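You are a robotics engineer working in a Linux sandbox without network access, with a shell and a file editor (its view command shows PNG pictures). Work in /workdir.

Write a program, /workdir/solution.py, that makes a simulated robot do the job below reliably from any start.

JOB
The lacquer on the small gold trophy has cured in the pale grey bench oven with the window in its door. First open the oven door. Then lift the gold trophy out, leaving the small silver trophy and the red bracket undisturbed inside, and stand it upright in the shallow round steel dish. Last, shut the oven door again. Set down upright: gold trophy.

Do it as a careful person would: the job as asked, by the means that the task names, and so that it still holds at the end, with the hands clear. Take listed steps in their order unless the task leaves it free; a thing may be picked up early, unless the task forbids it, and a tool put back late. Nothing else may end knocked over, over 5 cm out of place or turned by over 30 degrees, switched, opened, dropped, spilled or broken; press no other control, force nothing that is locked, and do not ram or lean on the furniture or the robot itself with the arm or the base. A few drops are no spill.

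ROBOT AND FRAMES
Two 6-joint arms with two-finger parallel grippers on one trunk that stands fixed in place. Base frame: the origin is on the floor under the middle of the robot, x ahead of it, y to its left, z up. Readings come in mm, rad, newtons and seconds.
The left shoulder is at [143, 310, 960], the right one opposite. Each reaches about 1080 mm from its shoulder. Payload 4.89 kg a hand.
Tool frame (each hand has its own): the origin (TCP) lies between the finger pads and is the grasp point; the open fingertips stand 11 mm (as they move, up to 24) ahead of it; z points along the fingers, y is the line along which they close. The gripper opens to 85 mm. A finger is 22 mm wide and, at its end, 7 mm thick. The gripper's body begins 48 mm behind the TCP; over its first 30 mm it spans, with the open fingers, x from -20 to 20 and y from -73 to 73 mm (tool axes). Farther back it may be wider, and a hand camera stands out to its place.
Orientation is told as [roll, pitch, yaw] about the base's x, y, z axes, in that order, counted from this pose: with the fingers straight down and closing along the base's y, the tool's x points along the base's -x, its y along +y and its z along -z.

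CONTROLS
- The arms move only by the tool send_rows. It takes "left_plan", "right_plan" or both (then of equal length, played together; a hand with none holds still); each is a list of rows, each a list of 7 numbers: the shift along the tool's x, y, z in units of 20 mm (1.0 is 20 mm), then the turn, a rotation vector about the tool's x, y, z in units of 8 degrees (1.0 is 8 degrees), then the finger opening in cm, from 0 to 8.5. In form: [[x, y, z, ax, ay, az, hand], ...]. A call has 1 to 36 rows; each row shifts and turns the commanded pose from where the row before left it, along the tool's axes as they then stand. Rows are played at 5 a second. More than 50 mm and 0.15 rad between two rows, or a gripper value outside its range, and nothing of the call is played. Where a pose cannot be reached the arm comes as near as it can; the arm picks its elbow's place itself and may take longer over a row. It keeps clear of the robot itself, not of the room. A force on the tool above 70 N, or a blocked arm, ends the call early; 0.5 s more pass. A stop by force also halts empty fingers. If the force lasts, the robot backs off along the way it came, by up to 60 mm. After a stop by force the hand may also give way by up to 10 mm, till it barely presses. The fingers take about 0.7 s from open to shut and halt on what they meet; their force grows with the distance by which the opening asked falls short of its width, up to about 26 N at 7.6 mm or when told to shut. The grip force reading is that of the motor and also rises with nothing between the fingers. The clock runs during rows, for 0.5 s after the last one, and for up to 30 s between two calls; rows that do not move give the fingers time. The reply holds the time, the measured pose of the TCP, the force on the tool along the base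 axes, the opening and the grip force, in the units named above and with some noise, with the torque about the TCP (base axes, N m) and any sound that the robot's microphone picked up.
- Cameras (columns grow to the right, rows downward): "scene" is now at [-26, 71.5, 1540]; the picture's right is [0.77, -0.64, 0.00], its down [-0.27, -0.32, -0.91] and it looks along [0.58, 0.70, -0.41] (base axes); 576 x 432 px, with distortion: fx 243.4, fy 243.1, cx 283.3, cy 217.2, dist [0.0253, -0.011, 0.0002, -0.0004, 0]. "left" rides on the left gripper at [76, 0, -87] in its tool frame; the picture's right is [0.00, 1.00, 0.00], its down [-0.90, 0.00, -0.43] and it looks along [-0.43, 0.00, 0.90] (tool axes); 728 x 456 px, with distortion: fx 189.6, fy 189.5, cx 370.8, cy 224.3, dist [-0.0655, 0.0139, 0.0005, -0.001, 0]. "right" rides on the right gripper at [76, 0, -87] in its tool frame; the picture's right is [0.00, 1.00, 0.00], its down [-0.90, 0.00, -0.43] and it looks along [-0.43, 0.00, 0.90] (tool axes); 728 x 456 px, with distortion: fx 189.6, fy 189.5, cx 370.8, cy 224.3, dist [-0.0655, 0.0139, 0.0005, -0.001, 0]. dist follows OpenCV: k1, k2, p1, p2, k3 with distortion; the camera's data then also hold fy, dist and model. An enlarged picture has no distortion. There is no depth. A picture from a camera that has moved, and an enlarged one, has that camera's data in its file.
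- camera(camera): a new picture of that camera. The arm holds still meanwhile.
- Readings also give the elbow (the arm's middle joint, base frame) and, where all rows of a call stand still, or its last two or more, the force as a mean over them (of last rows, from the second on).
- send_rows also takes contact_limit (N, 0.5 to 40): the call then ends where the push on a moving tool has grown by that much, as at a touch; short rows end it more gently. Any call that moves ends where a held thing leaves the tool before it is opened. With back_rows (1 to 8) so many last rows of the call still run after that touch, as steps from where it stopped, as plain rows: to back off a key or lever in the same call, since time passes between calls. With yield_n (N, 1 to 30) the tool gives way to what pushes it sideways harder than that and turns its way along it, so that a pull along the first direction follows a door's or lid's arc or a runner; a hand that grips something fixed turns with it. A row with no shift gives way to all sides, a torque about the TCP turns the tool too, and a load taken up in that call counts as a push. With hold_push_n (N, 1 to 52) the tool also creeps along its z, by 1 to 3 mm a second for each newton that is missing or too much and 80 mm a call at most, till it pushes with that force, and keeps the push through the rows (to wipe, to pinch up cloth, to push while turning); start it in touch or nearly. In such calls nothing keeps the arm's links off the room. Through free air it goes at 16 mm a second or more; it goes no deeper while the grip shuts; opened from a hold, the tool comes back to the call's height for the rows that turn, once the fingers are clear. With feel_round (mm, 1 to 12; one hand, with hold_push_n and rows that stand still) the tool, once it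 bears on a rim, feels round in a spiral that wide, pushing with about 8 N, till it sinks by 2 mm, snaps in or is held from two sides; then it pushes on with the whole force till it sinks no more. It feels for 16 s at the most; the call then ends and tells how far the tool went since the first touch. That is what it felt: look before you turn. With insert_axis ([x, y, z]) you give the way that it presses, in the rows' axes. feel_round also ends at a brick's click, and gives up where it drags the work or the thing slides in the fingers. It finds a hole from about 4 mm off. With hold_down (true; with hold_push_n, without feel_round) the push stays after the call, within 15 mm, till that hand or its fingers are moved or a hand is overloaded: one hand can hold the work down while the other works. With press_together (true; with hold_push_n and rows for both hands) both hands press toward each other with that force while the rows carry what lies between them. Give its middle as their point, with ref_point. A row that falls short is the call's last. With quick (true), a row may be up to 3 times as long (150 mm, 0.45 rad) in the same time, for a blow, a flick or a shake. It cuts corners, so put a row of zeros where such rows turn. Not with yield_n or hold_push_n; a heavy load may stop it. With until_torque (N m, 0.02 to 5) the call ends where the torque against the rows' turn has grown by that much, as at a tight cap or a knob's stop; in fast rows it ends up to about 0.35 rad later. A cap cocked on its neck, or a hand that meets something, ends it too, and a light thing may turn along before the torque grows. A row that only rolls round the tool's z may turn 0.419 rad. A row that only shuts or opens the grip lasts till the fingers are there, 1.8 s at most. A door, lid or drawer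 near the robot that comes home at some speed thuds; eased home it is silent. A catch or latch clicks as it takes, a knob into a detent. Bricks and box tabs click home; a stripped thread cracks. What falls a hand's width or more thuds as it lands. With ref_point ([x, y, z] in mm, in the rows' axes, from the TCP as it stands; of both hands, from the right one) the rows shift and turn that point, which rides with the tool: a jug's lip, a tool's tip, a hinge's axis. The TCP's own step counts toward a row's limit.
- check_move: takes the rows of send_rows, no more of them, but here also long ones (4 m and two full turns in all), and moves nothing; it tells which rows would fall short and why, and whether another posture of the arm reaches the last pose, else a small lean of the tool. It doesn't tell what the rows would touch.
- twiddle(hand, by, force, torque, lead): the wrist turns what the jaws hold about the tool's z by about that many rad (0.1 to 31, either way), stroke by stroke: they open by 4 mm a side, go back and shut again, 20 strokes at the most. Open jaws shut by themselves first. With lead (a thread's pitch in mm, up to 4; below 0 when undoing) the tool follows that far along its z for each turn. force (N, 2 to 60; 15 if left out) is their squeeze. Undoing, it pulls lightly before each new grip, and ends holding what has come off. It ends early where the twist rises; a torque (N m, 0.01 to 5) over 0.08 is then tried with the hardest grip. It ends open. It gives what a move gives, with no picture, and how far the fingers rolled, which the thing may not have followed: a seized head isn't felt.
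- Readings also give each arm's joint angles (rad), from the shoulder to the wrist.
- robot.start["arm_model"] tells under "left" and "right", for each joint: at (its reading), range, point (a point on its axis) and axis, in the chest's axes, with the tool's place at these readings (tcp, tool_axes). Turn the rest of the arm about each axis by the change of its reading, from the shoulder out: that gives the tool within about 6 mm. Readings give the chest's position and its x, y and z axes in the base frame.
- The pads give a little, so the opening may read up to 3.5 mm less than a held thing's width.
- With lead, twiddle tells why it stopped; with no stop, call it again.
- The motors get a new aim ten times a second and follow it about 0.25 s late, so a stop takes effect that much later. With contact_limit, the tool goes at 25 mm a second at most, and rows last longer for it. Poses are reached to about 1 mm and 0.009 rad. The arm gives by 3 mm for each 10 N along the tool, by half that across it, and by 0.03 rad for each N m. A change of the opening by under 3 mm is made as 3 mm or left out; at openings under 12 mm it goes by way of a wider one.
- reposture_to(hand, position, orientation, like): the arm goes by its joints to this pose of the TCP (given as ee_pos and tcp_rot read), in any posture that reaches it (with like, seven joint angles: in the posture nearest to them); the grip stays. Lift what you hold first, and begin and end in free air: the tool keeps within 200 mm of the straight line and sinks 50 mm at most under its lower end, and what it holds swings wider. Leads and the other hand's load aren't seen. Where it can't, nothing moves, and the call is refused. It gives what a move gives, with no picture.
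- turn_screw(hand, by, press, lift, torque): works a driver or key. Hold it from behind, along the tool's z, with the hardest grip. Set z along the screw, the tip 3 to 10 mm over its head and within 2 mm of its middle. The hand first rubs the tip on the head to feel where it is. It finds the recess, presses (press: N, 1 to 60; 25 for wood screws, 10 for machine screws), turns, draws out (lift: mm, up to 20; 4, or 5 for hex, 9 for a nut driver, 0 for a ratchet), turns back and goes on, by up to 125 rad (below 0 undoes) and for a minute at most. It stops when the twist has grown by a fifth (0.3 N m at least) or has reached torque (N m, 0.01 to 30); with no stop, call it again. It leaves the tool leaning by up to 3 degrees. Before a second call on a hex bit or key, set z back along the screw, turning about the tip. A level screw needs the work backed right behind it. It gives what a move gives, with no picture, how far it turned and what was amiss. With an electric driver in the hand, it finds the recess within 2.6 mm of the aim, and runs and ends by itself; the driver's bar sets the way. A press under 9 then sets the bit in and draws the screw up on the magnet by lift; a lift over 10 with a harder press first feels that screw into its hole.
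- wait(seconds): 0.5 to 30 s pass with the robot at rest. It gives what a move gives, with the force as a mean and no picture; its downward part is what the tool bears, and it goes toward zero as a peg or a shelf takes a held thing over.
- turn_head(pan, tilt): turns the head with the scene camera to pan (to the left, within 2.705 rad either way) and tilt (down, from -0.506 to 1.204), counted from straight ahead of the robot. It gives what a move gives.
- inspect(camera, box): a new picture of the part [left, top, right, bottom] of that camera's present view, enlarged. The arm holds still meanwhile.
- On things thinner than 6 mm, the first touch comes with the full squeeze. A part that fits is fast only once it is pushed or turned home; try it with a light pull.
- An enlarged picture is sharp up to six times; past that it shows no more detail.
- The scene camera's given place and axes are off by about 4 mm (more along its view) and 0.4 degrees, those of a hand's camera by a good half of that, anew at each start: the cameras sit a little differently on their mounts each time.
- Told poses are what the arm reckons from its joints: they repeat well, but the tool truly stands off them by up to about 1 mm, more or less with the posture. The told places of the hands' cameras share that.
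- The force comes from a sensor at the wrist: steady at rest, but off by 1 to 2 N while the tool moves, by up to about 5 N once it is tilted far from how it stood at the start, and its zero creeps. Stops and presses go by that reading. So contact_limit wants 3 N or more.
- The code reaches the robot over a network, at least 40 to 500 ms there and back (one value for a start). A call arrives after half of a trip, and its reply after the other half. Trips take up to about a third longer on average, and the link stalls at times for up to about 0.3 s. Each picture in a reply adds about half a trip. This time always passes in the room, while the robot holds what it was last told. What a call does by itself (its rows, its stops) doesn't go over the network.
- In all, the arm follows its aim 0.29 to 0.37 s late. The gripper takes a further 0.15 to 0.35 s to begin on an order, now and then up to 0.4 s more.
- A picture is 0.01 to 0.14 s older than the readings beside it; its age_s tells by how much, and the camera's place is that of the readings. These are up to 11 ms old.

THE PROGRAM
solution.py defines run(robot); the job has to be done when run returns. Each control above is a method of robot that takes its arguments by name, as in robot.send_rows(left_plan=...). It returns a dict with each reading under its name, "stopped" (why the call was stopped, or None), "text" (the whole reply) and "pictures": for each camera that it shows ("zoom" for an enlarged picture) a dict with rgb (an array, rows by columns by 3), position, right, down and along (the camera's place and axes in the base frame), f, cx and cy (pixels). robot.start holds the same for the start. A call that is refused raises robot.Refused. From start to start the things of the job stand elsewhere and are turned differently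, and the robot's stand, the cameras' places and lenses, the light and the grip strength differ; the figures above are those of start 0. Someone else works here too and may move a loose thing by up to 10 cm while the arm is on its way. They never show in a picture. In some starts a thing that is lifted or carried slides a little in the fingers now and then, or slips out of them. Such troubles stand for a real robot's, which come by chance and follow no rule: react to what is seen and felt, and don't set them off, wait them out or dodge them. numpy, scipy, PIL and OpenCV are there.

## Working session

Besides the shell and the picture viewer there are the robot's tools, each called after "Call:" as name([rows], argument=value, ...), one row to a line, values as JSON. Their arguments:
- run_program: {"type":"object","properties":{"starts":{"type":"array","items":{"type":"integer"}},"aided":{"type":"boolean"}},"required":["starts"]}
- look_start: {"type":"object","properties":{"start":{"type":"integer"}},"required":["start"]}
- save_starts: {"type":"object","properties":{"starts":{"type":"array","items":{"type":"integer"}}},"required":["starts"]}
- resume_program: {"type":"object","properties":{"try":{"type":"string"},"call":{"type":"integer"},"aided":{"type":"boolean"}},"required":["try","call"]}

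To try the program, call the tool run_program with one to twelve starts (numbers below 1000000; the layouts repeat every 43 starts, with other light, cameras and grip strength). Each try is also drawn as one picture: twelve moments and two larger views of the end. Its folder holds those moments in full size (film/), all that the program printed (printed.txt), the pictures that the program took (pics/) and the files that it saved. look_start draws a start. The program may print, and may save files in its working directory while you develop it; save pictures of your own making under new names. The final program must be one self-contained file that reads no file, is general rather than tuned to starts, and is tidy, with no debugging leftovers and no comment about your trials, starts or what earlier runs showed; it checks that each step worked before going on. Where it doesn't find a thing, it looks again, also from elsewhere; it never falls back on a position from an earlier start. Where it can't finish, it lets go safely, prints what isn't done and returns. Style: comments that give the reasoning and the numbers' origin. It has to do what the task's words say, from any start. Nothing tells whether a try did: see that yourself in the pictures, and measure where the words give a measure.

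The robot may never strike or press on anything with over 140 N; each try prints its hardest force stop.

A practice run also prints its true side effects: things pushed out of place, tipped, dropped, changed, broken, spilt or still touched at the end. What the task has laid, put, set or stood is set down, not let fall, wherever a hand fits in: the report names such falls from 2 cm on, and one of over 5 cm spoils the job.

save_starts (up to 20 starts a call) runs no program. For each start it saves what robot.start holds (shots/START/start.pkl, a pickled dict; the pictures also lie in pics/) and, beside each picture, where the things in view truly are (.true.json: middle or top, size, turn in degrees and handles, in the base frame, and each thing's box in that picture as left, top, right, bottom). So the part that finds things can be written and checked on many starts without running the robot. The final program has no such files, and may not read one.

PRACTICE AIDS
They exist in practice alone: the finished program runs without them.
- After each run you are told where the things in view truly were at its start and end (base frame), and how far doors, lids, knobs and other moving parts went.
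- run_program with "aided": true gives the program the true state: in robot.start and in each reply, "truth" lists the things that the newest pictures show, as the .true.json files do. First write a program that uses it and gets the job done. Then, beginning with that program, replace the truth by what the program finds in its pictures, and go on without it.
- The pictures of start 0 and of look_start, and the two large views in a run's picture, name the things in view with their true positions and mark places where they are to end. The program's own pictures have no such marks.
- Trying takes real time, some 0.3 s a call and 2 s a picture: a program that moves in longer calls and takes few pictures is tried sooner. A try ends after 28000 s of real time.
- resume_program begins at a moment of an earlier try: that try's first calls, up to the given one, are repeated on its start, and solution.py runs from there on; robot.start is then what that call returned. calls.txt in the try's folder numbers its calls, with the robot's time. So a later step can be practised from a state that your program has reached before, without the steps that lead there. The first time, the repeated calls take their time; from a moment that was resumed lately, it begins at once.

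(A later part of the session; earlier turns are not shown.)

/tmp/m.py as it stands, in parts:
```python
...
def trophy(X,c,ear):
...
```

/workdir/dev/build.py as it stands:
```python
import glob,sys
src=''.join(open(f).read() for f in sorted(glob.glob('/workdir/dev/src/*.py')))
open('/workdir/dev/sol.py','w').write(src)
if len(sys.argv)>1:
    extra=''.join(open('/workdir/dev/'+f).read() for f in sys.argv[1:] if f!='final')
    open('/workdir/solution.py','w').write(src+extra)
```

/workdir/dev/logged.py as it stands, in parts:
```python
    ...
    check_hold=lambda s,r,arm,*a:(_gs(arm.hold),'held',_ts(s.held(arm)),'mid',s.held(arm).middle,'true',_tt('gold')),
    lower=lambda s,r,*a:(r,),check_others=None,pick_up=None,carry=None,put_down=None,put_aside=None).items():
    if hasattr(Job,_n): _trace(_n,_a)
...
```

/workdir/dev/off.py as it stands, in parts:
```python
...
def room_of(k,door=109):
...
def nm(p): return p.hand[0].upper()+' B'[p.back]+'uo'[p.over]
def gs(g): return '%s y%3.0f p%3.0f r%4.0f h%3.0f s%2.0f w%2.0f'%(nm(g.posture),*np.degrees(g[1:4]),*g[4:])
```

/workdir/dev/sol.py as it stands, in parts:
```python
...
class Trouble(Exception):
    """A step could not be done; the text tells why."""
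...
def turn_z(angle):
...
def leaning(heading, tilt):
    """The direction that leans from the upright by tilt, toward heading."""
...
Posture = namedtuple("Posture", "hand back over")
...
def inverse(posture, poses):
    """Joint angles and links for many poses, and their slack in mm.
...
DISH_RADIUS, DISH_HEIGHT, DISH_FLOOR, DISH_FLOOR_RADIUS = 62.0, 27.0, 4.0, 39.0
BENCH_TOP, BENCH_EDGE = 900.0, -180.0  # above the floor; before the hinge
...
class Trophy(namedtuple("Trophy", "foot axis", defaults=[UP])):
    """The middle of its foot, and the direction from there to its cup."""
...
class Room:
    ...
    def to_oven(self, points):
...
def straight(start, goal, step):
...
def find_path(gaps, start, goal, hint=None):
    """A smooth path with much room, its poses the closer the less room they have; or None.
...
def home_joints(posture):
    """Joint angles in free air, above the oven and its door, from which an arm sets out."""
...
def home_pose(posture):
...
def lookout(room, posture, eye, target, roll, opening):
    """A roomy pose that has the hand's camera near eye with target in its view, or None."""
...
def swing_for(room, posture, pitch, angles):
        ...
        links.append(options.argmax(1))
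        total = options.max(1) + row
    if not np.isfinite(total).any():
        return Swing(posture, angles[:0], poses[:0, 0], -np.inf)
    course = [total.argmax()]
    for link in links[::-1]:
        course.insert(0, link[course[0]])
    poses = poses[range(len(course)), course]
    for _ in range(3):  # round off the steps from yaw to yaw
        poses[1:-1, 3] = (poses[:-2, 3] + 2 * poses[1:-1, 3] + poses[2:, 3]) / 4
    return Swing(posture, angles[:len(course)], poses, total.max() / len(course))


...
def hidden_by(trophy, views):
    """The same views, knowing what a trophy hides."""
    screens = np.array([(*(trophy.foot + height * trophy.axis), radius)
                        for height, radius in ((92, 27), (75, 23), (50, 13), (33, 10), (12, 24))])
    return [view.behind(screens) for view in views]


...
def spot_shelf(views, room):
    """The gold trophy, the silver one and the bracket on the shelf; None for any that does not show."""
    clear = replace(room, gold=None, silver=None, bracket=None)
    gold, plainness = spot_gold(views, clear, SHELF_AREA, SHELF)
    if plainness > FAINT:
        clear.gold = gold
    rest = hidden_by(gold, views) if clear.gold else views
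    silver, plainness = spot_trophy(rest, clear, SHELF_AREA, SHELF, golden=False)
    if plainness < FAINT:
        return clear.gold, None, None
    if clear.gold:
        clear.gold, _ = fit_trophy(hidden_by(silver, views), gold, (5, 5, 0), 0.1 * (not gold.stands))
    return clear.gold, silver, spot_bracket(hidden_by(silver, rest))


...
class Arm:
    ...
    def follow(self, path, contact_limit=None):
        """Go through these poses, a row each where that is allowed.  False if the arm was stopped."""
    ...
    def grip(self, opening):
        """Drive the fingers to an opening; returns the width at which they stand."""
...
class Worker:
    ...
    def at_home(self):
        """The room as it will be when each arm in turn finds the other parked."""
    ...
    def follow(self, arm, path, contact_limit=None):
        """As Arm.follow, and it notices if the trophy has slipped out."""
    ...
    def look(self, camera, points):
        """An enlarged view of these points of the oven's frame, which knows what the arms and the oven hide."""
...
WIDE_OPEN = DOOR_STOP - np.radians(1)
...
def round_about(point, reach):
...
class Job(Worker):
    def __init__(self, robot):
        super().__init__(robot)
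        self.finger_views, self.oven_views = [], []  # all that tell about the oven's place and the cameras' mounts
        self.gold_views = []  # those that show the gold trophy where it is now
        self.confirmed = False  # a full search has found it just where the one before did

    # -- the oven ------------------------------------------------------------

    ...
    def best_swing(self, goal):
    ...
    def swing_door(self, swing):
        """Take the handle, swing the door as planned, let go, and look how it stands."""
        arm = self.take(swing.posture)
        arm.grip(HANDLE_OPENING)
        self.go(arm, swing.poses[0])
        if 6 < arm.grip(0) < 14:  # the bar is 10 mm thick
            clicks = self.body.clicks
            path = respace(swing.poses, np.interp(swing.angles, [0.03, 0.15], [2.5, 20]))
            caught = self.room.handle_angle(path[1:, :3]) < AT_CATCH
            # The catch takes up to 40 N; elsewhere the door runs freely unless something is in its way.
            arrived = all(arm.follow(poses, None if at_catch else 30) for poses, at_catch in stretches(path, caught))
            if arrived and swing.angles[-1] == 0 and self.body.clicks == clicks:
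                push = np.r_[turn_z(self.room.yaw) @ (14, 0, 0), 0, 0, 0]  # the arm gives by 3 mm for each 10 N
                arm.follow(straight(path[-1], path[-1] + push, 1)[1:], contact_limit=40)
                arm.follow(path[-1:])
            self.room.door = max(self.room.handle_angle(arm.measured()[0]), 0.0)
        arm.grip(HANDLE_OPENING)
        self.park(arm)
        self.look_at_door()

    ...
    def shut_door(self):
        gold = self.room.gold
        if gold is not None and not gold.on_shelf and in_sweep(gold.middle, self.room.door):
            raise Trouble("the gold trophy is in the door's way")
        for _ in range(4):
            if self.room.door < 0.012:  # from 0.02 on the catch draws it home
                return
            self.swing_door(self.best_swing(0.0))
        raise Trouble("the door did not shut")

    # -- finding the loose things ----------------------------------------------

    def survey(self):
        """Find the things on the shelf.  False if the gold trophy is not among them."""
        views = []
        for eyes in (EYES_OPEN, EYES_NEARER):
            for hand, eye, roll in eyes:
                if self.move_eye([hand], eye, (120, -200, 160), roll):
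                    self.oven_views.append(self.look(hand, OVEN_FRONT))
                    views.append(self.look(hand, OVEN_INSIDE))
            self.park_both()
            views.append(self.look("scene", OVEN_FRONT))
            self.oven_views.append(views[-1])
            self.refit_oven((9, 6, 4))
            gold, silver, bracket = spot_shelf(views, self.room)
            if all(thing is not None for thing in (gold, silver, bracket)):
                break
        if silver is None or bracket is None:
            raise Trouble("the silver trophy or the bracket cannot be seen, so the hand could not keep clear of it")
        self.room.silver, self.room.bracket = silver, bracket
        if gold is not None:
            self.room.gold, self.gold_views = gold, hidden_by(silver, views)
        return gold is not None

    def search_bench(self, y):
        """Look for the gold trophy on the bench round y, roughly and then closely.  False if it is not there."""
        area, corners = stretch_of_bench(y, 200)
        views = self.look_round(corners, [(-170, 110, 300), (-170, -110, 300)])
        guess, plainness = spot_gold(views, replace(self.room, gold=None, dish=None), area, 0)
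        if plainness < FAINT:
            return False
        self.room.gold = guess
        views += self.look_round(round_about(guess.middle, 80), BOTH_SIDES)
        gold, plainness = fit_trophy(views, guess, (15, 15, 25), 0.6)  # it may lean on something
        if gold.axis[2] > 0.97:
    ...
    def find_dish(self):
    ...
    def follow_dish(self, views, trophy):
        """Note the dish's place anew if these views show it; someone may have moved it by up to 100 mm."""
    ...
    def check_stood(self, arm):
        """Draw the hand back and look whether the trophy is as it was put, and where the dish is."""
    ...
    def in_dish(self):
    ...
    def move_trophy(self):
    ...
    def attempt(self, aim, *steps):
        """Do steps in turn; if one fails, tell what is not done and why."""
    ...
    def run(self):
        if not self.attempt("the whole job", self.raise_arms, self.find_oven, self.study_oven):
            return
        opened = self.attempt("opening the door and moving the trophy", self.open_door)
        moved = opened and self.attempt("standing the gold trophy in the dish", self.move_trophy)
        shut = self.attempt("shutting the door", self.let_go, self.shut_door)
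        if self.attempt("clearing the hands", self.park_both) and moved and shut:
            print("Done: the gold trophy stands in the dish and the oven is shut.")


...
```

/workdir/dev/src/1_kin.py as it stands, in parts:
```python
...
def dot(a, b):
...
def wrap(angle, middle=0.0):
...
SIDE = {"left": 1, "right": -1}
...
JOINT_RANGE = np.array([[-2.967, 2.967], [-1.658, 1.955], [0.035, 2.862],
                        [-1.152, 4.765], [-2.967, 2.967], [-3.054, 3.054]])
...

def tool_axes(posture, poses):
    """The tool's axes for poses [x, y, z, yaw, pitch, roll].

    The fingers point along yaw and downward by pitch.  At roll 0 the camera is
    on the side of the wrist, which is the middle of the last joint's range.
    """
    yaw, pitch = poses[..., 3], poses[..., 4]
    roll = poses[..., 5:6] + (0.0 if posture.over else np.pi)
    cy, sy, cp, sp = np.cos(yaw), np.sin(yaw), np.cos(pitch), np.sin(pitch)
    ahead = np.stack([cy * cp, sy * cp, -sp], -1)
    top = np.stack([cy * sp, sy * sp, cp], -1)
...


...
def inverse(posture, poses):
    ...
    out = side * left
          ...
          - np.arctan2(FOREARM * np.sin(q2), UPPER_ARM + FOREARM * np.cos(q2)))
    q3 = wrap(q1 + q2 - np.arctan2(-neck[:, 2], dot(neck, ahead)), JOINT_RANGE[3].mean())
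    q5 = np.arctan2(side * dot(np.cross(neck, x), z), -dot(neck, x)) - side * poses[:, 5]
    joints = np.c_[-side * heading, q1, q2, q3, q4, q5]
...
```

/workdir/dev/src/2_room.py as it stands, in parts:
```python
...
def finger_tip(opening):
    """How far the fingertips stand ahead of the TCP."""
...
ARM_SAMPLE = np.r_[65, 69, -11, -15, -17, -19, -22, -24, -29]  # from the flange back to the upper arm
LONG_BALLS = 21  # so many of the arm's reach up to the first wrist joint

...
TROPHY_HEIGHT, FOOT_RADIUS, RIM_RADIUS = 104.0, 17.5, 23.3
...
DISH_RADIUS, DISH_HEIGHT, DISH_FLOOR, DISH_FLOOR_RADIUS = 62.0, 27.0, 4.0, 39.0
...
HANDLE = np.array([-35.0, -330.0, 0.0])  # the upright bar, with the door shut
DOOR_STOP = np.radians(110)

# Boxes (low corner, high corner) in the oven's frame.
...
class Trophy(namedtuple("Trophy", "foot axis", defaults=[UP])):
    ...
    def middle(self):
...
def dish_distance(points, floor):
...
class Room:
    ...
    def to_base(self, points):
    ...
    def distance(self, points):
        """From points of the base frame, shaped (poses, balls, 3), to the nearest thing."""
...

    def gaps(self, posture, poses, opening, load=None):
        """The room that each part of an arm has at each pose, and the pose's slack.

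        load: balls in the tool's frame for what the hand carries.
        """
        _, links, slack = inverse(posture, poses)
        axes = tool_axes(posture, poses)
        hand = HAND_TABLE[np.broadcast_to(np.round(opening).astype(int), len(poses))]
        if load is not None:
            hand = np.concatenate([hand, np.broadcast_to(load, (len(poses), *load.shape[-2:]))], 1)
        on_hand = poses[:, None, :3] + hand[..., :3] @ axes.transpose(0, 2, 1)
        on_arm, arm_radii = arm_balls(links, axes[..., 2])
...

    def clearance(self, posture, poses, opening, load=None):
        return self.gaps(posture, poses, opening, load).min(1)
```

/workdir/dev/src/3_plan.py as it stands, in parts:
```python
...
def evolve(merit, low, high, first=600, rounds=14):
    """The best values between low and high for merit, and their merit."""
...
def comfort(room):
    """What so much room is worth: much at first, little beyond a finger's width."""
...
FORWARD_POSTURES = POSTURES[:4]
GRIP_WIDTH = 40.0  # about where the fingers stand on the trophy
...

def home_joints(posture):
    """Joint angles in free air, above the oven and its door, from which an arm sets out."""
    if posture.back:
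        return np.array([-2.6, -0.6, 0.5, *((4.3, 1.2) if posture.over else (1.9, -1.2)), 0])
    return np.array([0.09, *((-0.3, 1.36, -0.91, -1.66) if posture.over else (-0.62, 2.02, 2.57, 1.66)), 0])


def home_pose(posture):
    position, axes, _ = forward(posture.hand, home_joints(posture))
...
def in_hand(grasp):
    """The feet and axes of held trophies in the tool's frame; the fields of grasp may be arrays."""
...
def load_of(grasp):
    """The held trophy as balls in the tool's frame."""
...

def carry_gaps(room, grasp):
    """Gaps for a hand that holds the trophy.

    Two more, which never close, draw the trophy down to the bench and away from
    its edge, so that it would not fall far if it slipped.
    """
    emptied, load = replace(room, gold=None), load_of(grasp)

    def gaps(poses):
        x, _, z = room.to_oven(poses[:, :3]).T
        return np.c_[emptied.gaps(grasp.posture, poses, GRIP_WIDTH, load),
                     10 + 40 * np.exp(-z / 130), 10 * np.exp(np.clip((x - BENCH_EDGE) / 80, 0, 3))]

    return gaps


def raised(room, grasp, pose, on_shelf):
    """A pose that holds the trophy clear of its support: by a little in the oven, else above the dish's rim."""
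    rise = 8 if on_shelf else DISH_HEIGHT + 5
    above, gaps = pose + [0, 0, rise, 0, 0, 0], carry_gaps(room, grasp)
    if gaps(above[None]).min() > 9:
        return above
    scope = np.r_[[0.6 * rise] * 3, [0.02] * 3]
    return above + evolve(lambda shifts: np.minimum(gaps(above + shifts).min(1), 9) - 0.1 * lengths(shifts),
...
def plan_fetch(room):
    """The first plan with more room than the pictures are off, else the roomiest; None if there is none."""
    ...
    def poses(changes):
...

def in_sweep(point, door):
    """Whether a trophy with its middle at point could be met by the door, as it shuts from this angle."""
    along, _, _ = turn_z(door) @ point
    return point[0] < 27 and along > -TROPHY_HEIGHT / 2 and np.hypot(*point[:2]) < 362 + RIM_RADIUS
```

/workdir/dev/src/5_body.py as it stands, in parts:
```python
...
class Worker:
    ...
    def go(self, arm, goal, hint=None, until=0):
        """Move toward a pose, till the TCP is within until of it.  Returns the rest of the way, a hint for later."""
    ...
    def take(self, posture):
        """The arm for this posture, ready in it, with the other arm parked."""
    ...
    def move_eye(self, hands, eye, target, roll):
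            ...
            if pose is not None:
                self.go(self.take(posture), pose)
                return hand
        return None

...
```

```bash
cd /workdir; cat > dev/r2.py <<'E'
from off import *
room=room_of(41); room.gold=Trophy(np.array([-75.,-327,0]))
posture=Posture('right',False,True)
room.parked={'left':home_joints(Posture('left',False,False)),'right':home_joints(posture)}
print('home',home_pose(posture))
for eye in [(-160,-217,330),(-160,-437,330)]:
  for rep in range(4):
    pose=lookout(room,posture,np.array(eye),np.array([10,-327,30]),0.,0.)
    if pose is None: print('no pose'); continue
    gaps=partial(room.gaps,posture,opening=0.)
    t=time.time(); p=find_path(gaps,home_pose(posture),pose)
    print(room.to_oven(pose[:3]),pose[3:],inverse(posture,pose[None])[0],'None' if p is None else len(p),'%.1f'%(time.time()-t))
print(inverse(posture,home_pose(posture)[None])[0])
E
ulimit -v 1400000; python3 dev/r2.py
```

```text
home [ 447.86 -272.1  1371.83   -0.01    0.4    -0.04]
[-184.54 -267.38  188.36] [-0.14  0.9  -0.15] [[ 0.56  0.49  1.09 -1.01 -1.99  0.44]] 16 0.1
[-184.49 -254.67  239.82] [-0.25  1.24  0.02] [[ 0.51  0.78  0.46  4.62 -1.79  0.76]] None 33.3
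[-194.24 -253.42  235.19] [-0.34  1.26 -0.15] [[ 0.52  0.77  0.48  4.6  -1.81  0.69]] None 34.4
[-200.45 -255.46  232.51] [-0.34  1.26 -0.13] [[ 0.52  0.74  0.55  4.64 -1.81  0.7 ]] None 34.0
[-176.16 -449.18  210.1 ] [ 0.56  0.96 -0.02] [[-0.07  0.2   1.42 -1.   -1.22 -0.56]] 14 0.2
[-172.46 -447.8   212.51] [ 0.57  0.97 -0.04] [[-0.06  0.22  1.39 -1.03 -1.23 -0.58]] 14 0.1
[-167.69 -438.21  206.19] [0.56 0.93 0.02] [[-0.05  0.22  1.41 -0.97 -1.22 -0.49]] 14 0.2
[-171.3  -443.46  212.07] [0.59 0.96 0.04] [[-0.06  0.22  1.39 -1.02 -1.21 -0.52]] 14 0.2
[[ 0.09 -0.3   1.36 -0.91 -1.66  0.  ]]
```

```bash
cd /workdir; cp -r dev/src dev/src_v1; python3 - <<'E'
def sub(p,old,new):
    p='dev/src/'+p; s=open(p).read(); assert s.count(old)==1,(p,old,s.count(old)); open(p,'w').write(s.replace(old,new))
hj='''def home_joints(posture):
    """Joint angles in free air, above the oven and its door, from which an arm sets out."""
    if posture.back:
        return np.array([-2.6, -0.6, 0.5, *((4.3, 1.2) if posture.over else (1.9, -1.2)), 0])
    return np.array([0.09, *((-0.3, 1.36, -0.91, -1.66) if posture.over else (-0.62, 2.02, 2.57, 1.66)), 0])


'''
sub('3_plan.py',hj,'')
sub('1_kin.py','def tool_axes(posture, poses):',hj+'def tool_axes(posture, poses):')
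sub('1_kin.py','''    q3 = wrap(q1 + q2 - np.arctan2(-neck[:, 2], dot(neck, ahead)), JOINT_RANGE[3].mean())
''','''    # Counted from home: what lies beyond the gap in this joint's range cannot be reached from there.
    q3 = wrap(q1 + q2 - np.arctan2(-neck[:, 2], dot(neck, ahead)), home_joints(posture)[3])
''')
sub('5_body.py','''                self.go(self.take(posture), pose)
                return hand
''','''                with suppress(Trouble):  # one view the fewer is no reason to give up
                    self.go(self.take(posture), pose)
                    return hand
''')
sub('3_plan.py','''    Two more, which never close, draw the trophy down to the bench and away from
    its edge, so that it would not fall far if it slipped.
    """
    emptied, load = replace(room, gold=None), load_of(grasp)

    def gaps(poses):
        x, _, z = room.to_oven(poses[:, :3]).T
        return np.c_[emptied.gaps(grasp.posture, poses, GRIP_WIDTH, load),
                     10 + 40 * np.exp(-z / 130), 10 * np.exp(np.clip((x - BENCH_EDGE) / 80, 0, 3))]
''','''    Some more, which never close, keep the trophy upright, low over the bench and
    away from its edge.  If it slips then, it lands on its foot and stays there.
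    """
    emptied, load, (_, (axis,)) = replace(room, gold=None), load_of(grasp), in_hand(grasp)

    def gaps(poses):
        axes = tool_axes(grasp.posture, poses)
        height = (poses[:, 2:3] + axes[:, 2] @ load[:, :3].T - load[:, 3]).min(1) - room.origin[2]
        inward = room.to_oven(poses[:, :3])[:, 0] - BENCH_EDGE
        lean = (axes @ axis)[:, :2]
        urges = np.c_[1.0 - height / 130, 1.8 - height / 18, inward / 80 - 0.6, 0.5 + lean / 0.05, 0.5 - lean / 0.05]
        return np.c_[emptied.gaps(grasp.posture, poses, GRIP_WIDTH, load), 10 + 10 * np.exp(np.minimum(urges, 3))]
''')
E
python3 dev/build.py; cat > dev/r3.py <<'E'
from off import *
for k in map(int,sys.argv[1:]):
    room=room_of(k,64 if k==0 else 109); room.parked={h:home_joints(Posture(h,False,False)) for h in SIDE}
    t0=time.time(); p=plan_fetch(room); g=p.grasp; W=p.way_out
    A=tool_axes(g.posture,W); (f,),(a,)=in_hand(g)
    F=room.to_oven(W[:,:3]+A@f); T=np.degrees(np.arccos(np.clip((A@a)[:,2],-1,1)))
    print(k,gs(g),'n',len(W),'room %.1f'%p.room,'%.0fs'%(time.time()-t0))
    print(' '.join('(%d,%d,%d|%d)'%(*x,t) for x,t in list(zip(F,T))[::3]),flush=True)
E
ulimit -v 1400000; python3 dev/r2.py | head -5; python3 dev/r3.py 35 41 > /tmp/a.txt & python3 dev/r3.py 27 7 > /tmp/b.txt; wait; cat /tmp/a.txt /tmp/b.txt
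```

```text
home [ 447.86 -272.1  1371.83   -0.01    0.4    -0.04]
[-197.12 -284.41  187.82] [-0.14  0.93 -0.08] [[ 0.54  0.45  1.15 -1.02 -1.96  0.5 ]] 15 0.2
[-192.57 -282.92  208.53] [-0.14  0.88 -0.18] [[ 0.55  0.44  1.12 -1.01 -1.99  0.39]] 15 0.1
[-190.39 -266.35  199.5 ] [-0.14  0.89 -0.13] [[ 0.57  0.48  1.08 -1.03 -1.99  0.46]] 15 0.2
[-186.2  -276.76  204.04] [-0.16  0.86 -0.17] [[ 0.56  0.46  1.1  -1.   -2.01  0.41]] 15 0.2
35 R u y  1 p 26 r   0 h 94 s 4 w85 n 50 room 9.1 8s
(85,-141,105|0) (67,-148,121|1) (46,-127,128|0) (19,-141,128|0) (-3,-150,107|0) (-19,-151,74|0) (-34,-171,40|0) (-50,-231,36|0) (-63,-293,36|0) (-74,-356,36|0) (-79,-420,35|0) (-75,-485,35|0) (-64,-548,36|0) (-52,-610,36|0) (-43,-669,44|0) (-37,-712,59|0) (-30,-754,44|0)
41 R u y 11 p 20 r  -0 h 93 s 7 w85 n 52 room 9.1 8s
(106,-186,105|0) (83,-174,117|1) (68,-178,127|1) (55,-186,129|0) (20,-189,125|0) (-4,-196,104|0) (-19,-199,75|0) (-36,-206,40|0) (-53,-265,36|0) (-66,-327,36|0) (-75,-390,35|0) (-76,-454,35|0) (-66,-516,36|0) (-45,-574,36|0) (-11,-622,38|0) (27,-641,58|0) (68,-646,54|0) (101,-646,36|0)
27 R u y 51 p 24 r  -1 h 91 s 7 w77 n 50 room 9.5 8s
(68,-81,106|0) (48,-91,115|1) (37,-88,124|2) (18,-104,124|0) (-5,-109,99|0) (-23,-113,67|0) (-39,-143,38|0) (-53,-200,36|0) (-63,-259,36|0) (-72,-319,36|0) (-78,-381,35|0) (-78,-444,35|0) (-71,-506,36|0) (-59,-567,36|0) (-50,-624,44|0) (-57,-666,59|0) (-71,-707,44|0)
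7 R u y-18 p 24 r  -0 h 95 s 5 w85 n 28 room 9.2 7s
(65,-209,105|0) (47,-202,127|0) (21,-216,125|0) (-4,-217,104|0) (-20,-217,72|0) (-39,-239,40|0) (-64,-292,36|0) (-77,-340,52|0) (-67,-381,57|0) (-41,-419,35|0)
```

```bash
cd /workdir; python3 - <<'E'
def sub(p,old,new):
    p='dev/src/'+p; s=open(p).read(); assert s.count(old)==1,(p,old,s.count(old)); open(p,'w').write(s.replace(old,new))
s=open('dev/src/3_plan.py').read()
a=s.index('def carry_gaps'); b=s.index('def raised')
s=s[:a]+'''def carry_gaps(room, grasp):
    """Gaps for a hand that holds the trophy.

    Some more, which never close, keep the trophy upright, low over the bench and
    away from its edge.  If it slips then, it does not fall far, and on its foot.
    """
    emptied, load, (_, (axis,)) = replace(room, gold=None), load_of(grasp), in_hand(grasp)

    def gaps(poses):
        axes = tool_axes(grasp.posture, poses)
        centres, radii = poses[:, None, :3] + load[:, :3] @ axes.transpose(0, 2, 1), load[:, 3]
        x, y, z = np.moveaxis(room.to_oven(centres), -1, 0)
        to_room = replace(emptied, dish=None).distance(centres) - radii
        to_dish = 2.5 * (dish_distance((x, y, z), room.dish) - radii)  # the rim's height is well known: pass it closely
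        height, inward, lean = (z - radii).min(1), x.mean(1) - BENCH_EDGE, (axes @ axis)[:, :2]
        urges = np.c_[1.0 - height / 130, 1.8 - height / 18, inward / 80 - 0.6, 0.5 + lean / 0.05, 0.5 - lean / 0.05]
        return np.c_[emptied.gaps(grasp.posture, poses, GRIP_WIDTH), np.minimum(to_room, to_dish),
                     10 + 10 * np.exp(np.minimum(urges, 3))]

    return gaps


'''+s[b:]
s=s.replace('''def in_sweep(point, door):
    """Whether a trophy with its middle at point could be met by the door, as it shuts from this angle."""
    along, _, _ = turn_z(door) @ point
    return point[0] < 27 and along > -TROPHY_HEIGHT / 2 and np.hypot(*point[:2]) < 362 + RIM_RADIUS
''','''def in_sweep(middle, radius, door):
    """Whether the door meets a round thing on the bench between shut and this angle."""
    along, _, _ = turn_z(door) @ middle
    return middle[0] < 27 and along > -radius and np.hypot(*middle[:2]) < DOOR_WIDTH + radius


# ---------------------------------------------------------------------------
# The dish, where it stands in the door's way
# ---------------------------------------------------------------------------

# Two spread fingertips keep the round dish between them as they push, so that it
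# neither strays nor turns.  They touch its rim 47 mm short of its middle, and the
# side of a finger that does so is some 8 mm ahead of the fingertip's middle.
PUSH_OPENING, PUSH_STANDOFF = 80.0, 55.0

# start: a pose just short of the dish.  end: the pose in which it has been pushed.
Push = namedtuple("Push", "posture start end merit")


def push_for(room, posture, shift):
    """The roomiest way for one hand to push the dish by shift, given in the oven's frame."""
    shift = turn_z(room.yaw) @ shift
    heading, cleared = np.arctan2(shift[1], shift[0]), replace(room, dish=None, gold=None)

    def poses(angles, short, share):
        yaw, pitch, _ = angles.T
        tips = room.to_base(room.dish * (1, 1, 0)) + share * shift - (PUSH_STANDOFF + short) * leaning(yaw, np.pi / 2)
        tips[:, 2] += 8 + 11 * np.cos(pitch)  # a finger is 22 mm wide; its lower corner stays 8 mm above the bench
        return np.c_[tips - finger_tip(PUSH_OPENING) * leaning(yaw, np.pi / 2 + pitch), angles]

    def merit(angles):
        gaps = [room.gaps(posture, poses(angles, 18, 0), PUSH_OPENING)]
        gaps += [cleared.gaps(posture, poses(angles, 0, share), PUSH_OPENING) for share in np.linspace(0, 1, 5)]
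        gaps = np.min(gaps, axis=0)
        gaps[:, :FINGER_BALLS] *= 4  # the fingers are meant to be near bench and dish
        return comfort(gaps.min(1)) - 4 * (angles[:, 0] - heading) ** 2

    found = [evolve(merit, [heading - 0.4, 0.5, roll - 0.02], [heading + 0.4, 1.4, roll + 0.02], 100, 4)
             for roll in (0, np.pi, -np.pi)]
    angles, worth = max(found, key=lambda pair: pair[1])
    return Push(posture, poses(angles[None], 18, 0)[0], poses(angles[None], 0, 1)[0], worth)


def plan_push(room, shift):
    """The best push for which there is room and a way to its start, or None."""
    pushes = sorted((push_for(room, posture, shift) for posture in FORWARD_POSTURES), key=lambda push: -push.merit)
    for push in pushes:
        gaps = partial(room.gaps, push.posture, opening=PUSH_OPENING)
        if push.merit > -6 and find_path(gaps, home_pose(push.posture), push.start) is not None:
            return push
    return None
''')
open('dev/src/3_plan.py','w').write(s)
sub('2_room.py','''    def gaps(self, posture, poses, opening, load=None):
        """The room that each part of an arm has at each pose, and the pose's slack.

        load: balls in the tool's frame for what the hand carries.
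        """
''','''    def gaps(self, posture, poses, opening):
        """The room that each part of an arm has at each pose, and the pose's slack."""
''')
sub('2_room.py','''        if load is not None:
            hand = np.concatenate([hand, np.broadcast_to(load, (len(poses), *load.shape[-2:]))], 1)
''','')
sub('2_room.py','''    def clearance(self, posture, poses, opening, load=None):
        return self.gaps(posture, poses, opening, load).min(1)''','''    def clearance(self, posture, poses, opening):
        return self.gaps(posture, poses, opening).min(1)''')
sub('2_room.py','''LONG_BALLS = 21 ''','''FINGER_BALLS = 16  # so many of the hand's are the fingers' ends
LONG_BALLS = 21 ''')
sub('2_room.py','DOOR_STOP = np.radians(110)\n','DOOR_WIDTH, DOOR_STOP = 361.0, np.radians(110)\n')
E
grep -n "load" dev/src/*.py | cut -c1-150; python3 dev/build.py; cat > dev/r4.py <<'E'
from off import *
for k,dish in [(34,None),(21,None),(7,None),(25,None),(34,(-70,-200)),(0,(-100,-300)),(26,(-80,-300)),(12,(-64,-340)),(13,(-110,-330)),(18,(-80,-300))]:
    room=room_of(k,0); room.parked={h:home_joints(Posture(h,False,False)) for h in SIDE}
    if dish: room.dish=np.r_[dish,4.]
    y=-np.sqrt((DOOR_WIDTH+DISH_RADIUS+12)**2-room.dish[0]**2); sh=np.array([0,y-room.dish[1],0])
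    out=[]
    for back in (0,1):
        t0=time.time(); p=plan_push(room,sh*(1-2*back))
        out.append('None' if p is None else '%s %s m%.1f %.0fs'%(nm(p.posture),np.degrees(p.start[3:]-(room.yaw,0,0)).round(),p.merit,time.time()-t0))
        room.dish=room.dish+sh; room.gold=Trophy(room.dish)
    print(k,dish,sh[1].round(),out,flush=True)
E
ulimit -v 1400000; python3 dev/r3.py 35 41 27 7 > /tmp/a.txt & python3 dev/r4.py > /tmp/b.txt; wait; cat /tmp/a.txt /tmp/b.txt
```

```text
dev/src/3_plan.py:225:def load_of(grasp):
dev/src/3_plan.py:351:    emptied, load, (_, (axis,)) = replace(room, gold=None), load_of(grasp), in_hand(grasp)
dev/src/3_plan.py:355:        centres, radii = poses[:, None, :3] + load[:, :3] @ axes.transpose(0, 2, 1), load[:, 3]
35 R u y  1 p 26 r   0 h 94 s 4 w85 n 48 room 9.1 7s
(85,-141,105|0) (64,-142,121|0) (51,-149,128|0) (26,-156,127|0) (0,-161,107|0) (-17,-169,77|0) (-31,-179,41|0) (-49,-236,36|0) (-64,-298,36|0) (-74,-360,36|0) (-79,-424,35|0) (-76,-488,35|0) (-65,-551,36|0) (-53,-613,36|0) (-44,-675,37|0) (-36,-731,40|0)
41 R o y 15 p  2 r   0 h 76 s 7 w85 n 47 room 9.1 6s
(105,-187,105|0) (83,-183,125|0) (61,-198,134|0) (26,-194,130|0) (-1,-194,109|0) (-19,-196,78|0) (-34,-211,42|0) (-52,-266,36|0) (-65,-325,36|0) (-73,-386,36|0) (-74,-447,36|0) (-66,-508,36|0) (-46,-564,36|0) (-10,-610,37|0) (35,-636,42|0) (84,-644,39|0)
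27 R u y 51 p 23 r  -0 h 94 s 8 w80 n 48 room 9.0 7s
(66,-81,105|0) (54,-87,117|2) (29,-88,123|0) (15,-104,122|0) (-6,-107,99|0) (-22,-112,68|0) (-38,-137,38|0) (-52,-196,36|0) (-62,-256,36|0) (-72,-317,36|0) (-79,-379,35|0) (-80,-442,35|0) (-74,-505,36|0) (-66,-567,36|0) (-63,-628,37|0) (-69,-684,40|0)
7 R u y -1 p 24 r   0 h 96 s 5 w85 n 27 room 9.4 6s
(65,-210,105|0) (45,-214,127|0) (19,-200,124|0) (-3,-196,103|0) (-20,-199,75|0) (-35,-218,44|0) (-53,-272,36|0) (-64,-330,37|0) (-61,-384,38|0)
34 None -120.0 ['L u [ -76.   44. -180.] m-1.1 3s', 'R u [ 80.  47. 180.] m-1.0 3s']
21 None -33.0 ['L u [ -88.   42. -180.] m-0.9 3s', 'R u [90. 51.  0.] m-0.8 3s']
7 None -14.0 ['L u [ -67.   33. -181.] m-3.0 3s', 'R u [ 74.  35. 181.] m-1.3 3s']
25 None -16.0 ['L u [ -81.   44. -180.] m-1.0 3s', 'R u [ 87.  49. 180.] m-0.9 3s']
34 (-70, -200) -229.0 ['L u [ -72.   37. -180.] m-1.4 3s', 'R u [ 72.  36. 180.] m-1.4 3s']
0 (-100, -300) -123.0 ['L u [ -91.   44. -180.] m-1.1 3s', 'R u [ 76.  46. 180.] m-1.1 3s']
26 (-80, -300) -128.0 ['L u [ -72.   47. -180.] m-1.3 3s', 'R u [ 79.  46. 180.] m-1.0 3s']
12 (-64, -340) -90.0 ['L u [ -69.   37. -180.] m-1.5 3s', 'R u [ 73.  38. 180.] m-1.3 3s']
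13 (-110, -330) -91.0 ['L u [ -86.   45. -180.] m-0.9 3s', 'R u [ 90.  50. 180.] m-0.8 3s']
18 (-80, -300) -128.0 ['L u [ -75.   43. -180.] m-1.2 3s', 'R u [ 78.  47. 180.] m-1.0 3s']
```

```bash
cd /workdir; python3 - <<'E'
def sub(p,old,new):
    p='dev/src/'+p; s=open(p).read(); assert s.count(old)==1,(p,old,s.count(old)); open(p,'w').write(s.replace(old,new))
sub('4_sight.py','''    """The same views, knowing what a trophy hides."""
''','''    """The same views, knowing what a trophy hides, if there is one."""
    if trophy is None:
        return views
''')
sub('4_sight.py','''    rest = hidden_by(gold, views) if clear.gold else views
''','''    rest = hidden_by(clear.gold, views)
''')
J='6_job.py'
sub(J,'''        self.confirmed = False  # a full search has found it just where the one before did
''','''        self.confirmed = False  # a full search has found it just where the one before did
        self.dish_place = None  # where the dish stood, if it had to make way for the door
''')
sub(J,'''        self.go(arm, swing.poses[0])
        if 6 < arm.grip(0) < 14:  # the bar is 10 mm thick
''','''        self.go(arm, swing.poses[0])
        self.follow_dish([self.look("scene", round_about(self.room.dish, 160))], self.room.gold)
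        if not self.dish_in_way() and 6 < arm.grip(0) < 14:  # the bar is 10 mm thick
''')
sub(J,'''        for _ in range(3):
            swing = self.best_swing(WIDE_OPEN)
''','''        for _ in range(3):
            self.make_way()
            swing = self.best_swing(WIDE_OPEN)
''')
sub(J,'''        gold = self.room.gold
        if gold is not None and not gold.on_shelf and in_sweep(gold.middle, self.room.door):
            raise Trouble("the gold trophy is in the door's way")
        for _ in range(4):
            if self.room.door < 0.012:  # from 0.02 on the catch draws it home
                return
            self.swing_door(self.best_swing(0.0))
        raise Trouble("the door did not shut")
''','''        for _ in range(4):
            if self.room.door < 0.012:  # from 0.02 on the catch draws it home
                return
            self.make_way()
            gold = self.room.gold
            if gold is not None and not gold.on_shelf and in_sweep(gold.middle, TROPHY_HEIGHT / 2, self.room.door):
                raise Trouble("the gold trophy is in the door's way")
            self.swing_door(self.best_swing(0.0))
        raise Trouble("the door did not shut")

    # -- the dish, where it stands in the door's way ---------------------------

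    def dish_in_way(self):
        return in_sweep(self.room.dish, DISH_RADIUS + 2, DOOR_STOP)  # the door's lower edge is below the rim

    def push_dish(self, y):
        """Push the dish along the bench to y, with the trophy if that is in it, and look where it got to."""
        dish, loaded = self.room.dish, self.in_dish()
        shift = np.array([0, y - dish[1], 0])
        push = plan_push(self.at_home(), shift)
        if push is None:
            raise Trouble("no hand has room to push the dish")
        arm = self.take(push.posture)
        arm.grip(PUSH_OPENING)
        way = self.go(arm, push.start, until=110)
        seen = self.follow_dish([self.look(arm.hand, round_about(dish, 160))], self.room.gold)
        if seen and np.linalg.norm(self.room.dish - dish) < 12:
            start, end = np.add([push.start, push.end], np.r_[turn_z(self.room.yaw) @ (self.room.dish - dish), 0, 0, 0])
            self.go(arm, start, way)
            arm.follow(straight(start, end, 5)[1:], contact_limit=12)  # it slides at a few newtons
            shift += self.room.to_oven(arm.position) - self.room.to_oven(end[:3])  # less, if the hand was stopped
            arm.follow(straight(arm.pose(), arm.pose() - np.r_[25 * leaning(end[3], np.pi / 2), 0, 0, 0], 10)[1:])
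            self.room.dish = self.room.dish + shift
            if loaded:
                self.room.gold = Trophy(self.room.gold.foot + shift)
        if loaded:
            self.check_stood(arm)
            if not self.in_dish():
                self.move_trophy()
        else:
            self.find_dish()

    def make_way(self):
        for _ in range(4):
            if not self.dish_in_way():
                return
            if self.dish_place is None:
                self.dish_place = self.room.dish
            self.push_dish(-np.sqrt((DOOR_WIDTH + DISH_RADIUS + 15) ** 2 - self.room.dish[0] ** 2))
        raise Trouble("the dish could not be pushed out of the door's way")

    def put_dish_back(self):
        for _ in range(4):
            if self.dish_place is None or np.linalg.norm(self.room.dish - self.dish_place) < 30:  # 50 are allowed
                return
            self.push_dish(self.dish_place[1])
        raise Trouble("the dish could not be pushed back to where it stood")
''')
sub(J,'''        gold = self.room.gold
        return gold.stands and np.linalg.norm(gold.foot - self.room.dish) < DISH_FLOOR_RADIUS - 13  # with all its block
''','''        """Whether the gold trophy stands on the dish's floor with all of its block."""
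        gold = self.room.gold
        return gold is not None and gold.stands and np.linalg.norm(gold.foot - self.room.dish) < DISH_FLOOR_RADIUS - 13
''')
sub(J,'''self.find_oven, self.study_oven):
''','''self.find_oven, self.study_oven, self.find_dish):
''')
sub(J,'''        if self.attempt("clearing the hands", self.park_both) and moved and shut:
''','''        tidy = self.attempt("putting the dish back", self.put_dish_back)
        if self.attempt("clearing the hands", self.park_both) and moved and shut and tidy:
''')
s=open('dev/logged.py').read()
s=s.replace("check_others=None,","check_others=None,push_dish=_dish,")
open('dev/logged.py','w').write(s)
E
python3 dev/build.py logged.py; python3 -m py_compile solution.py; awk 'length>120' dev/sol.py
```

```text
(no output)
```

Call:
run_program(starts=[34,25], aided=true)

```text
start 34: the program ran to its end; ended at 304 s after 103 calls; force stops 0; side effects: none; picture: runs/044_start34/film.png
truly, at the start (base frame, mm): curing oven door middle [865.0, -21.0, 1074.0], turned to 0.0 degrees (shut 0.0, open 110.0); trophy middle [963.0, -7.0, 1048.0], turned -116.0 degrees; steel parts dish middle [771.0, -147.0, 913.0], turned 29.0 degrees; trophy middle [1032.0, -109.0, 1048.0], turned -7.0 degrees; powdered bracket middle [1056.0, 4.0, 1018.0], turned 122.0 degrees
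truly, at the end (base frame, mm): curing oven door middle [865.0, -21.0, 1074.0], turned to 0.0 degrees (shut 0.0, open 110.0); trophy middle [766.0, -152.0, 956.0], turned -112.0 degrees; steel parts dish middle [769.0, -152.0, 913.0], turned 29.0 degrees; trophy middle [1032.0, -109.0, 1048.0], turned -7.0 degrees; powdered bracket middle [1056.0, 4.0, 1018.0], turned 122.0 degrees
truly, parts that move: curing oven door turns from 0 (shut) to 110 (open) degrees: 0 at the start, 0 to 108.9 on the way, 0 at the end; curing oven heat dial turns from 0 (shut) to 90 (open) degrees: 0 at the start, 0 to 0 on the way, 0 at the end; curing oven start button slides from 0 (shut) to 5 (open) mm: -0 at the start, -0 to -0 on the way, -0 at the end; curing oven stop button slides from 0 (shut) to 5 (open) mm: -0 at the start, -0 to -0 on the way, -0 at the end; paint shaker start button slides from 0 (shut) to 5 (open) mm: -0 at the start, -0 to -0 on the way, -0 at the end; curing oven fan turns from 0 (shut) to 360 (open) degrees: 0 at the start, 0 to 0 on the way, 0 at the end; paint shaker stop button slides from 0 (shut) to 5 (open) mm: -0 at the start, -0 to -0 on the way, -0 at the end
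Done: the gold trophy stands in the dish and the oven is shut.

start 25: the program ran to its end; ended at 347 s after 102 calls; force stops 0; side effects: none; picture: runs/044_start25/film.png
truly, at the start (base frame, mm): curing oven door middle [815.0, 30.0, 1074.0], turned to 0.0 degrees (shut 0.0, open 110.0); trophy middle [1010.0, -34.0, 1048.0], turned 156.0 degrees; steel parts dish middle [713.0, -200.0, 913.0], turned 82.0 degrees; trophy middle [914.0, -18.0, 1048.0], turned 169.0 degrees; powdered bracket middle [921.0, 73.0, 1018.0], turned 158.0 degrees
truly, at the end (base frame, mm): curing oven door middle [815.0, 30.0, 1074.0], turned to -0.0 degrees (shut 0.0, open 110.0); trophy middle [711.0, -212.0, 956.0], turned 146.0 degrees; steel parts dish middle [709.0, -212.0, 913.0], turned 77.0 degrees; trophy middle [914.0, -18.0, 1048.0], turned 169.0 degrees; powdered bracket middle [921.0, 73.0, 1018.0], turned 158.0 degrees
truly, parts that move: curing oven door turns from 0 (shut) to 110 (open) degrees: 0 at the start, 0 to 108.2 on the way, -0 at the end; curing oven heat dial turns from 0 (shut) to 90 (open) degrees: 0 at the start, 0 to 0 on the way, 0 at the end; curing oven start button slides from 0 (shut) to 5 (open) mm: -0 at the start, -0 to -0 on the way, -0 at the end; curing oven stop button slides from 0 (shut) to 5 (open) mm: -0 at the start, -0 to -0 on the way, -0 at the end; paint shaker start button slides from 0 (shut) to 5 (open) mm: -0 at the start, -0 to -0 on the way, -0 at the end; curing oven fan turns from 0 (shut) to 360 (open) degrees: 0 at the start, 0 to 0 on the way, 0 at the end; wing nuts drawer slides from 0 (shut) to 115 (open) mm: -0 at the start, -0 to -0 on the way, -0 at the end; dome nuts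 drawer slides from 0 (shut) to 115 (open) mm: 0 at the start, 0 to 0 on the way, 0 at the end
Done: the gold trophy stands in the dish and the oven is shut.
```

View /workdir/runs/044_start34/film.png

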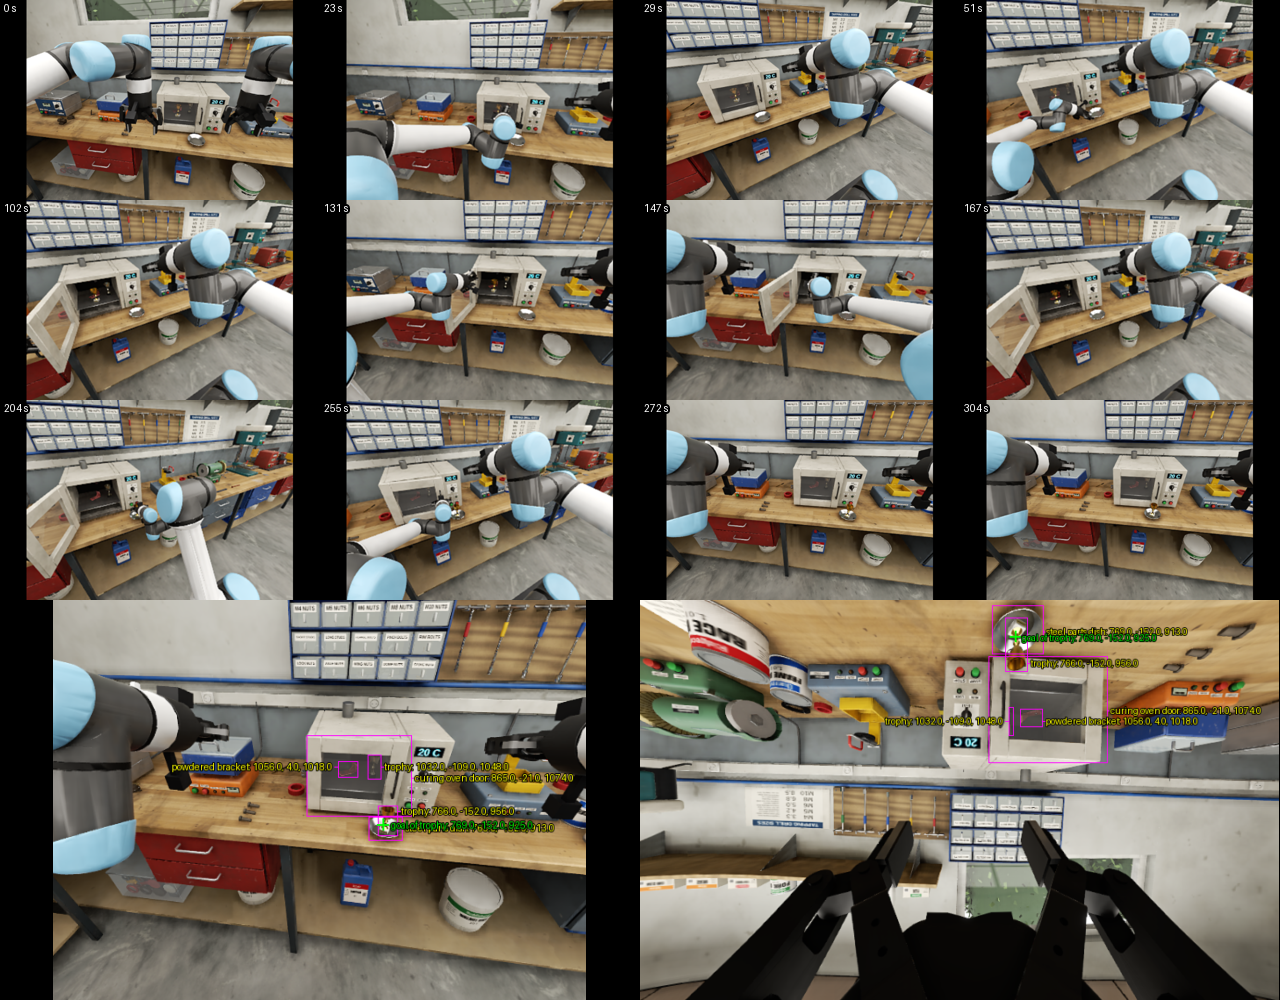

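```bash
cd /workdir; for d in runs/044_start34 runs/044_start25; do echo == $d; grep -e "dish cpu" -e cl12 -e STOP -e check_stood\ cpu -e "swing_door cpu" $d/log.txt | cut -c1-150; done
```

```text
== runs/044_start34
< find_dish cpu 0s None dish [ -85.6 -306.8    4. ] [array([ -80.8, -304.7,   13.1])]
<< follow_dish cpu 0s True dish [ -82.7 -303.1    4. ] [array([ -80.8, -304.7,   13.1])]
  #21 51s l send n29 cl12 [ -94.4 -361.7   23.3] F [-0.1, 2.9, -0.3] w 80.4  
<< find_dish cpu 1s None dish [ -86.6 -422.1    4. ] [array([ -81.7, -420.7,   13.1])]
< push_dish cpu 6s None dish [ -86.6 -422.1    4. ] [array([ -81.7, -420.7,   13.1])]
<< follow_dish cpu 0s False dish [ -86.6 -422.1    4. ] [array([ -81.7, -420.7,   13.1])]
< swing_door cpu 3s door 109.3 clicks 0
< find_dish cpu 0s None dish [ -86.5 -421.8    4. ] [array([ -82.4, -422.8,   12.9])]
<<< follow_dish cpu 0s True dish [ -86.7 -417.8    4. ] [array([ -82.4, -422.8,   12.9])]
<<< follow_dish cpu 0s True dish [ -86.1 -421.6    4. ] [array([ -82.4, -422.8,   12.9])]
  #73 203s r send n28 cl3 [ -91.2 -421.3   95.2] F [-1.3, -2.0, -0.8] w 45.6 STOP stopped in row 17 (right hand): the force on the tool changed by as 
<< follow_dish cpu 0s True dish [ -86.8 -422.3    4. ] [array([ -82.4, -422.8,   12.9])]
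< check_stood cpu 1s None gold [ -85.4 -421.7    3.2] true mid [ -85.4 -421.7   55.9]
<< follow_dish cpu 0s True dish [ -87.2 -420.9    4. ] [array([ -82.4, -422.8,   12.9])]
< swing_door cpu 4s door 0.5 clicks 1
<< follow_dish cpu 0s True dish [ -81.6 -421.7    4. ] [array([ -82.4, -422.8,   12.9])]
  #98 293s r send n27 cl12 [ -90.8 -369.8   23.1] F [-0.7, -1.1, -1.4] w 79.6  
<<< follow_dish cpu 0s True dish [ -84.3 -311.4    4. ] [array([ -83.2, -311.8,   12.9])]
<< check_stood cpu 2s None gold [ -86.4 -311.4    3.2] true mid [ -86.2 -311.7   55.9]
< push_dish cpu 8s None dish [ -84.3 -311.4    4. ] [array([ -83.2, -311.8,   12.9])]
== runs/044_start25
< find_dish cpu 0s None dish [ -93.7 -409.4    4. ] [array([ -88.8, -410.1,   14.1])]
<< follow_dish cpu 0s True dish [ -90.6 -407.2    4. ] [array([ -88.8, -410.1,   14.1])]
  #21 49s l send n8 cl12 [ -98.6 -361.7   23.9] F [-1.2, -1.6, -1.3] w 80.3  
<< find_dish cpu 1s None dish [ -97.7 -420.8    4. ] [array([ -92.9, -422.1,   14.1])]
< push_dish cpu 6s None dish [ -97.7 -420.8    4. ] [array([ -92.9, -422.1,   14.1])]
<< follow_dish cpu 0s True dish [ -98.  -422.7    4. ] [array([ -92.9, -422.1,   14.1])]
< swing_door cpu 3s door 109.1 clicks 0
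< find_dish cpu 0s None dish [ -97. -421.    4.] [array([ -93.6, -423.3,   14.2])]
<<< follow_dish cpu 0s True dish [ -95.4 -421.6    4. ] [array([ -93.6, -423.3,   14.2])]
<<< follow_dish cpu 0s True dish [ -90.7 -423.5    4. ] [array([ -93.6, -423.3,   14.2])]
  #81 273s l send n27 cl3 [-107.3 -421.1  111.1] F [1.8, -3.1, 1.5] w 45.9 STOP stopped in row 16 (left hand): the force on the tool changed by as muc
<< follow_dish cpu 0s True dish [ -96.3 -422.1    4. ] [array([ -93.6, -423.3,   14.2])]
< check_stood cpu 2s None gold [ -94.6 -420.9    5.8] true mid [ -91.6 -423.3   57.2]
<< follow_dish cpu 0s True dish [ -97.4 -420.7    4. ] [array([ -93.6, -423.3,   14.2])]
< swing_door cpu 4s door 0.6 clicks 1
```

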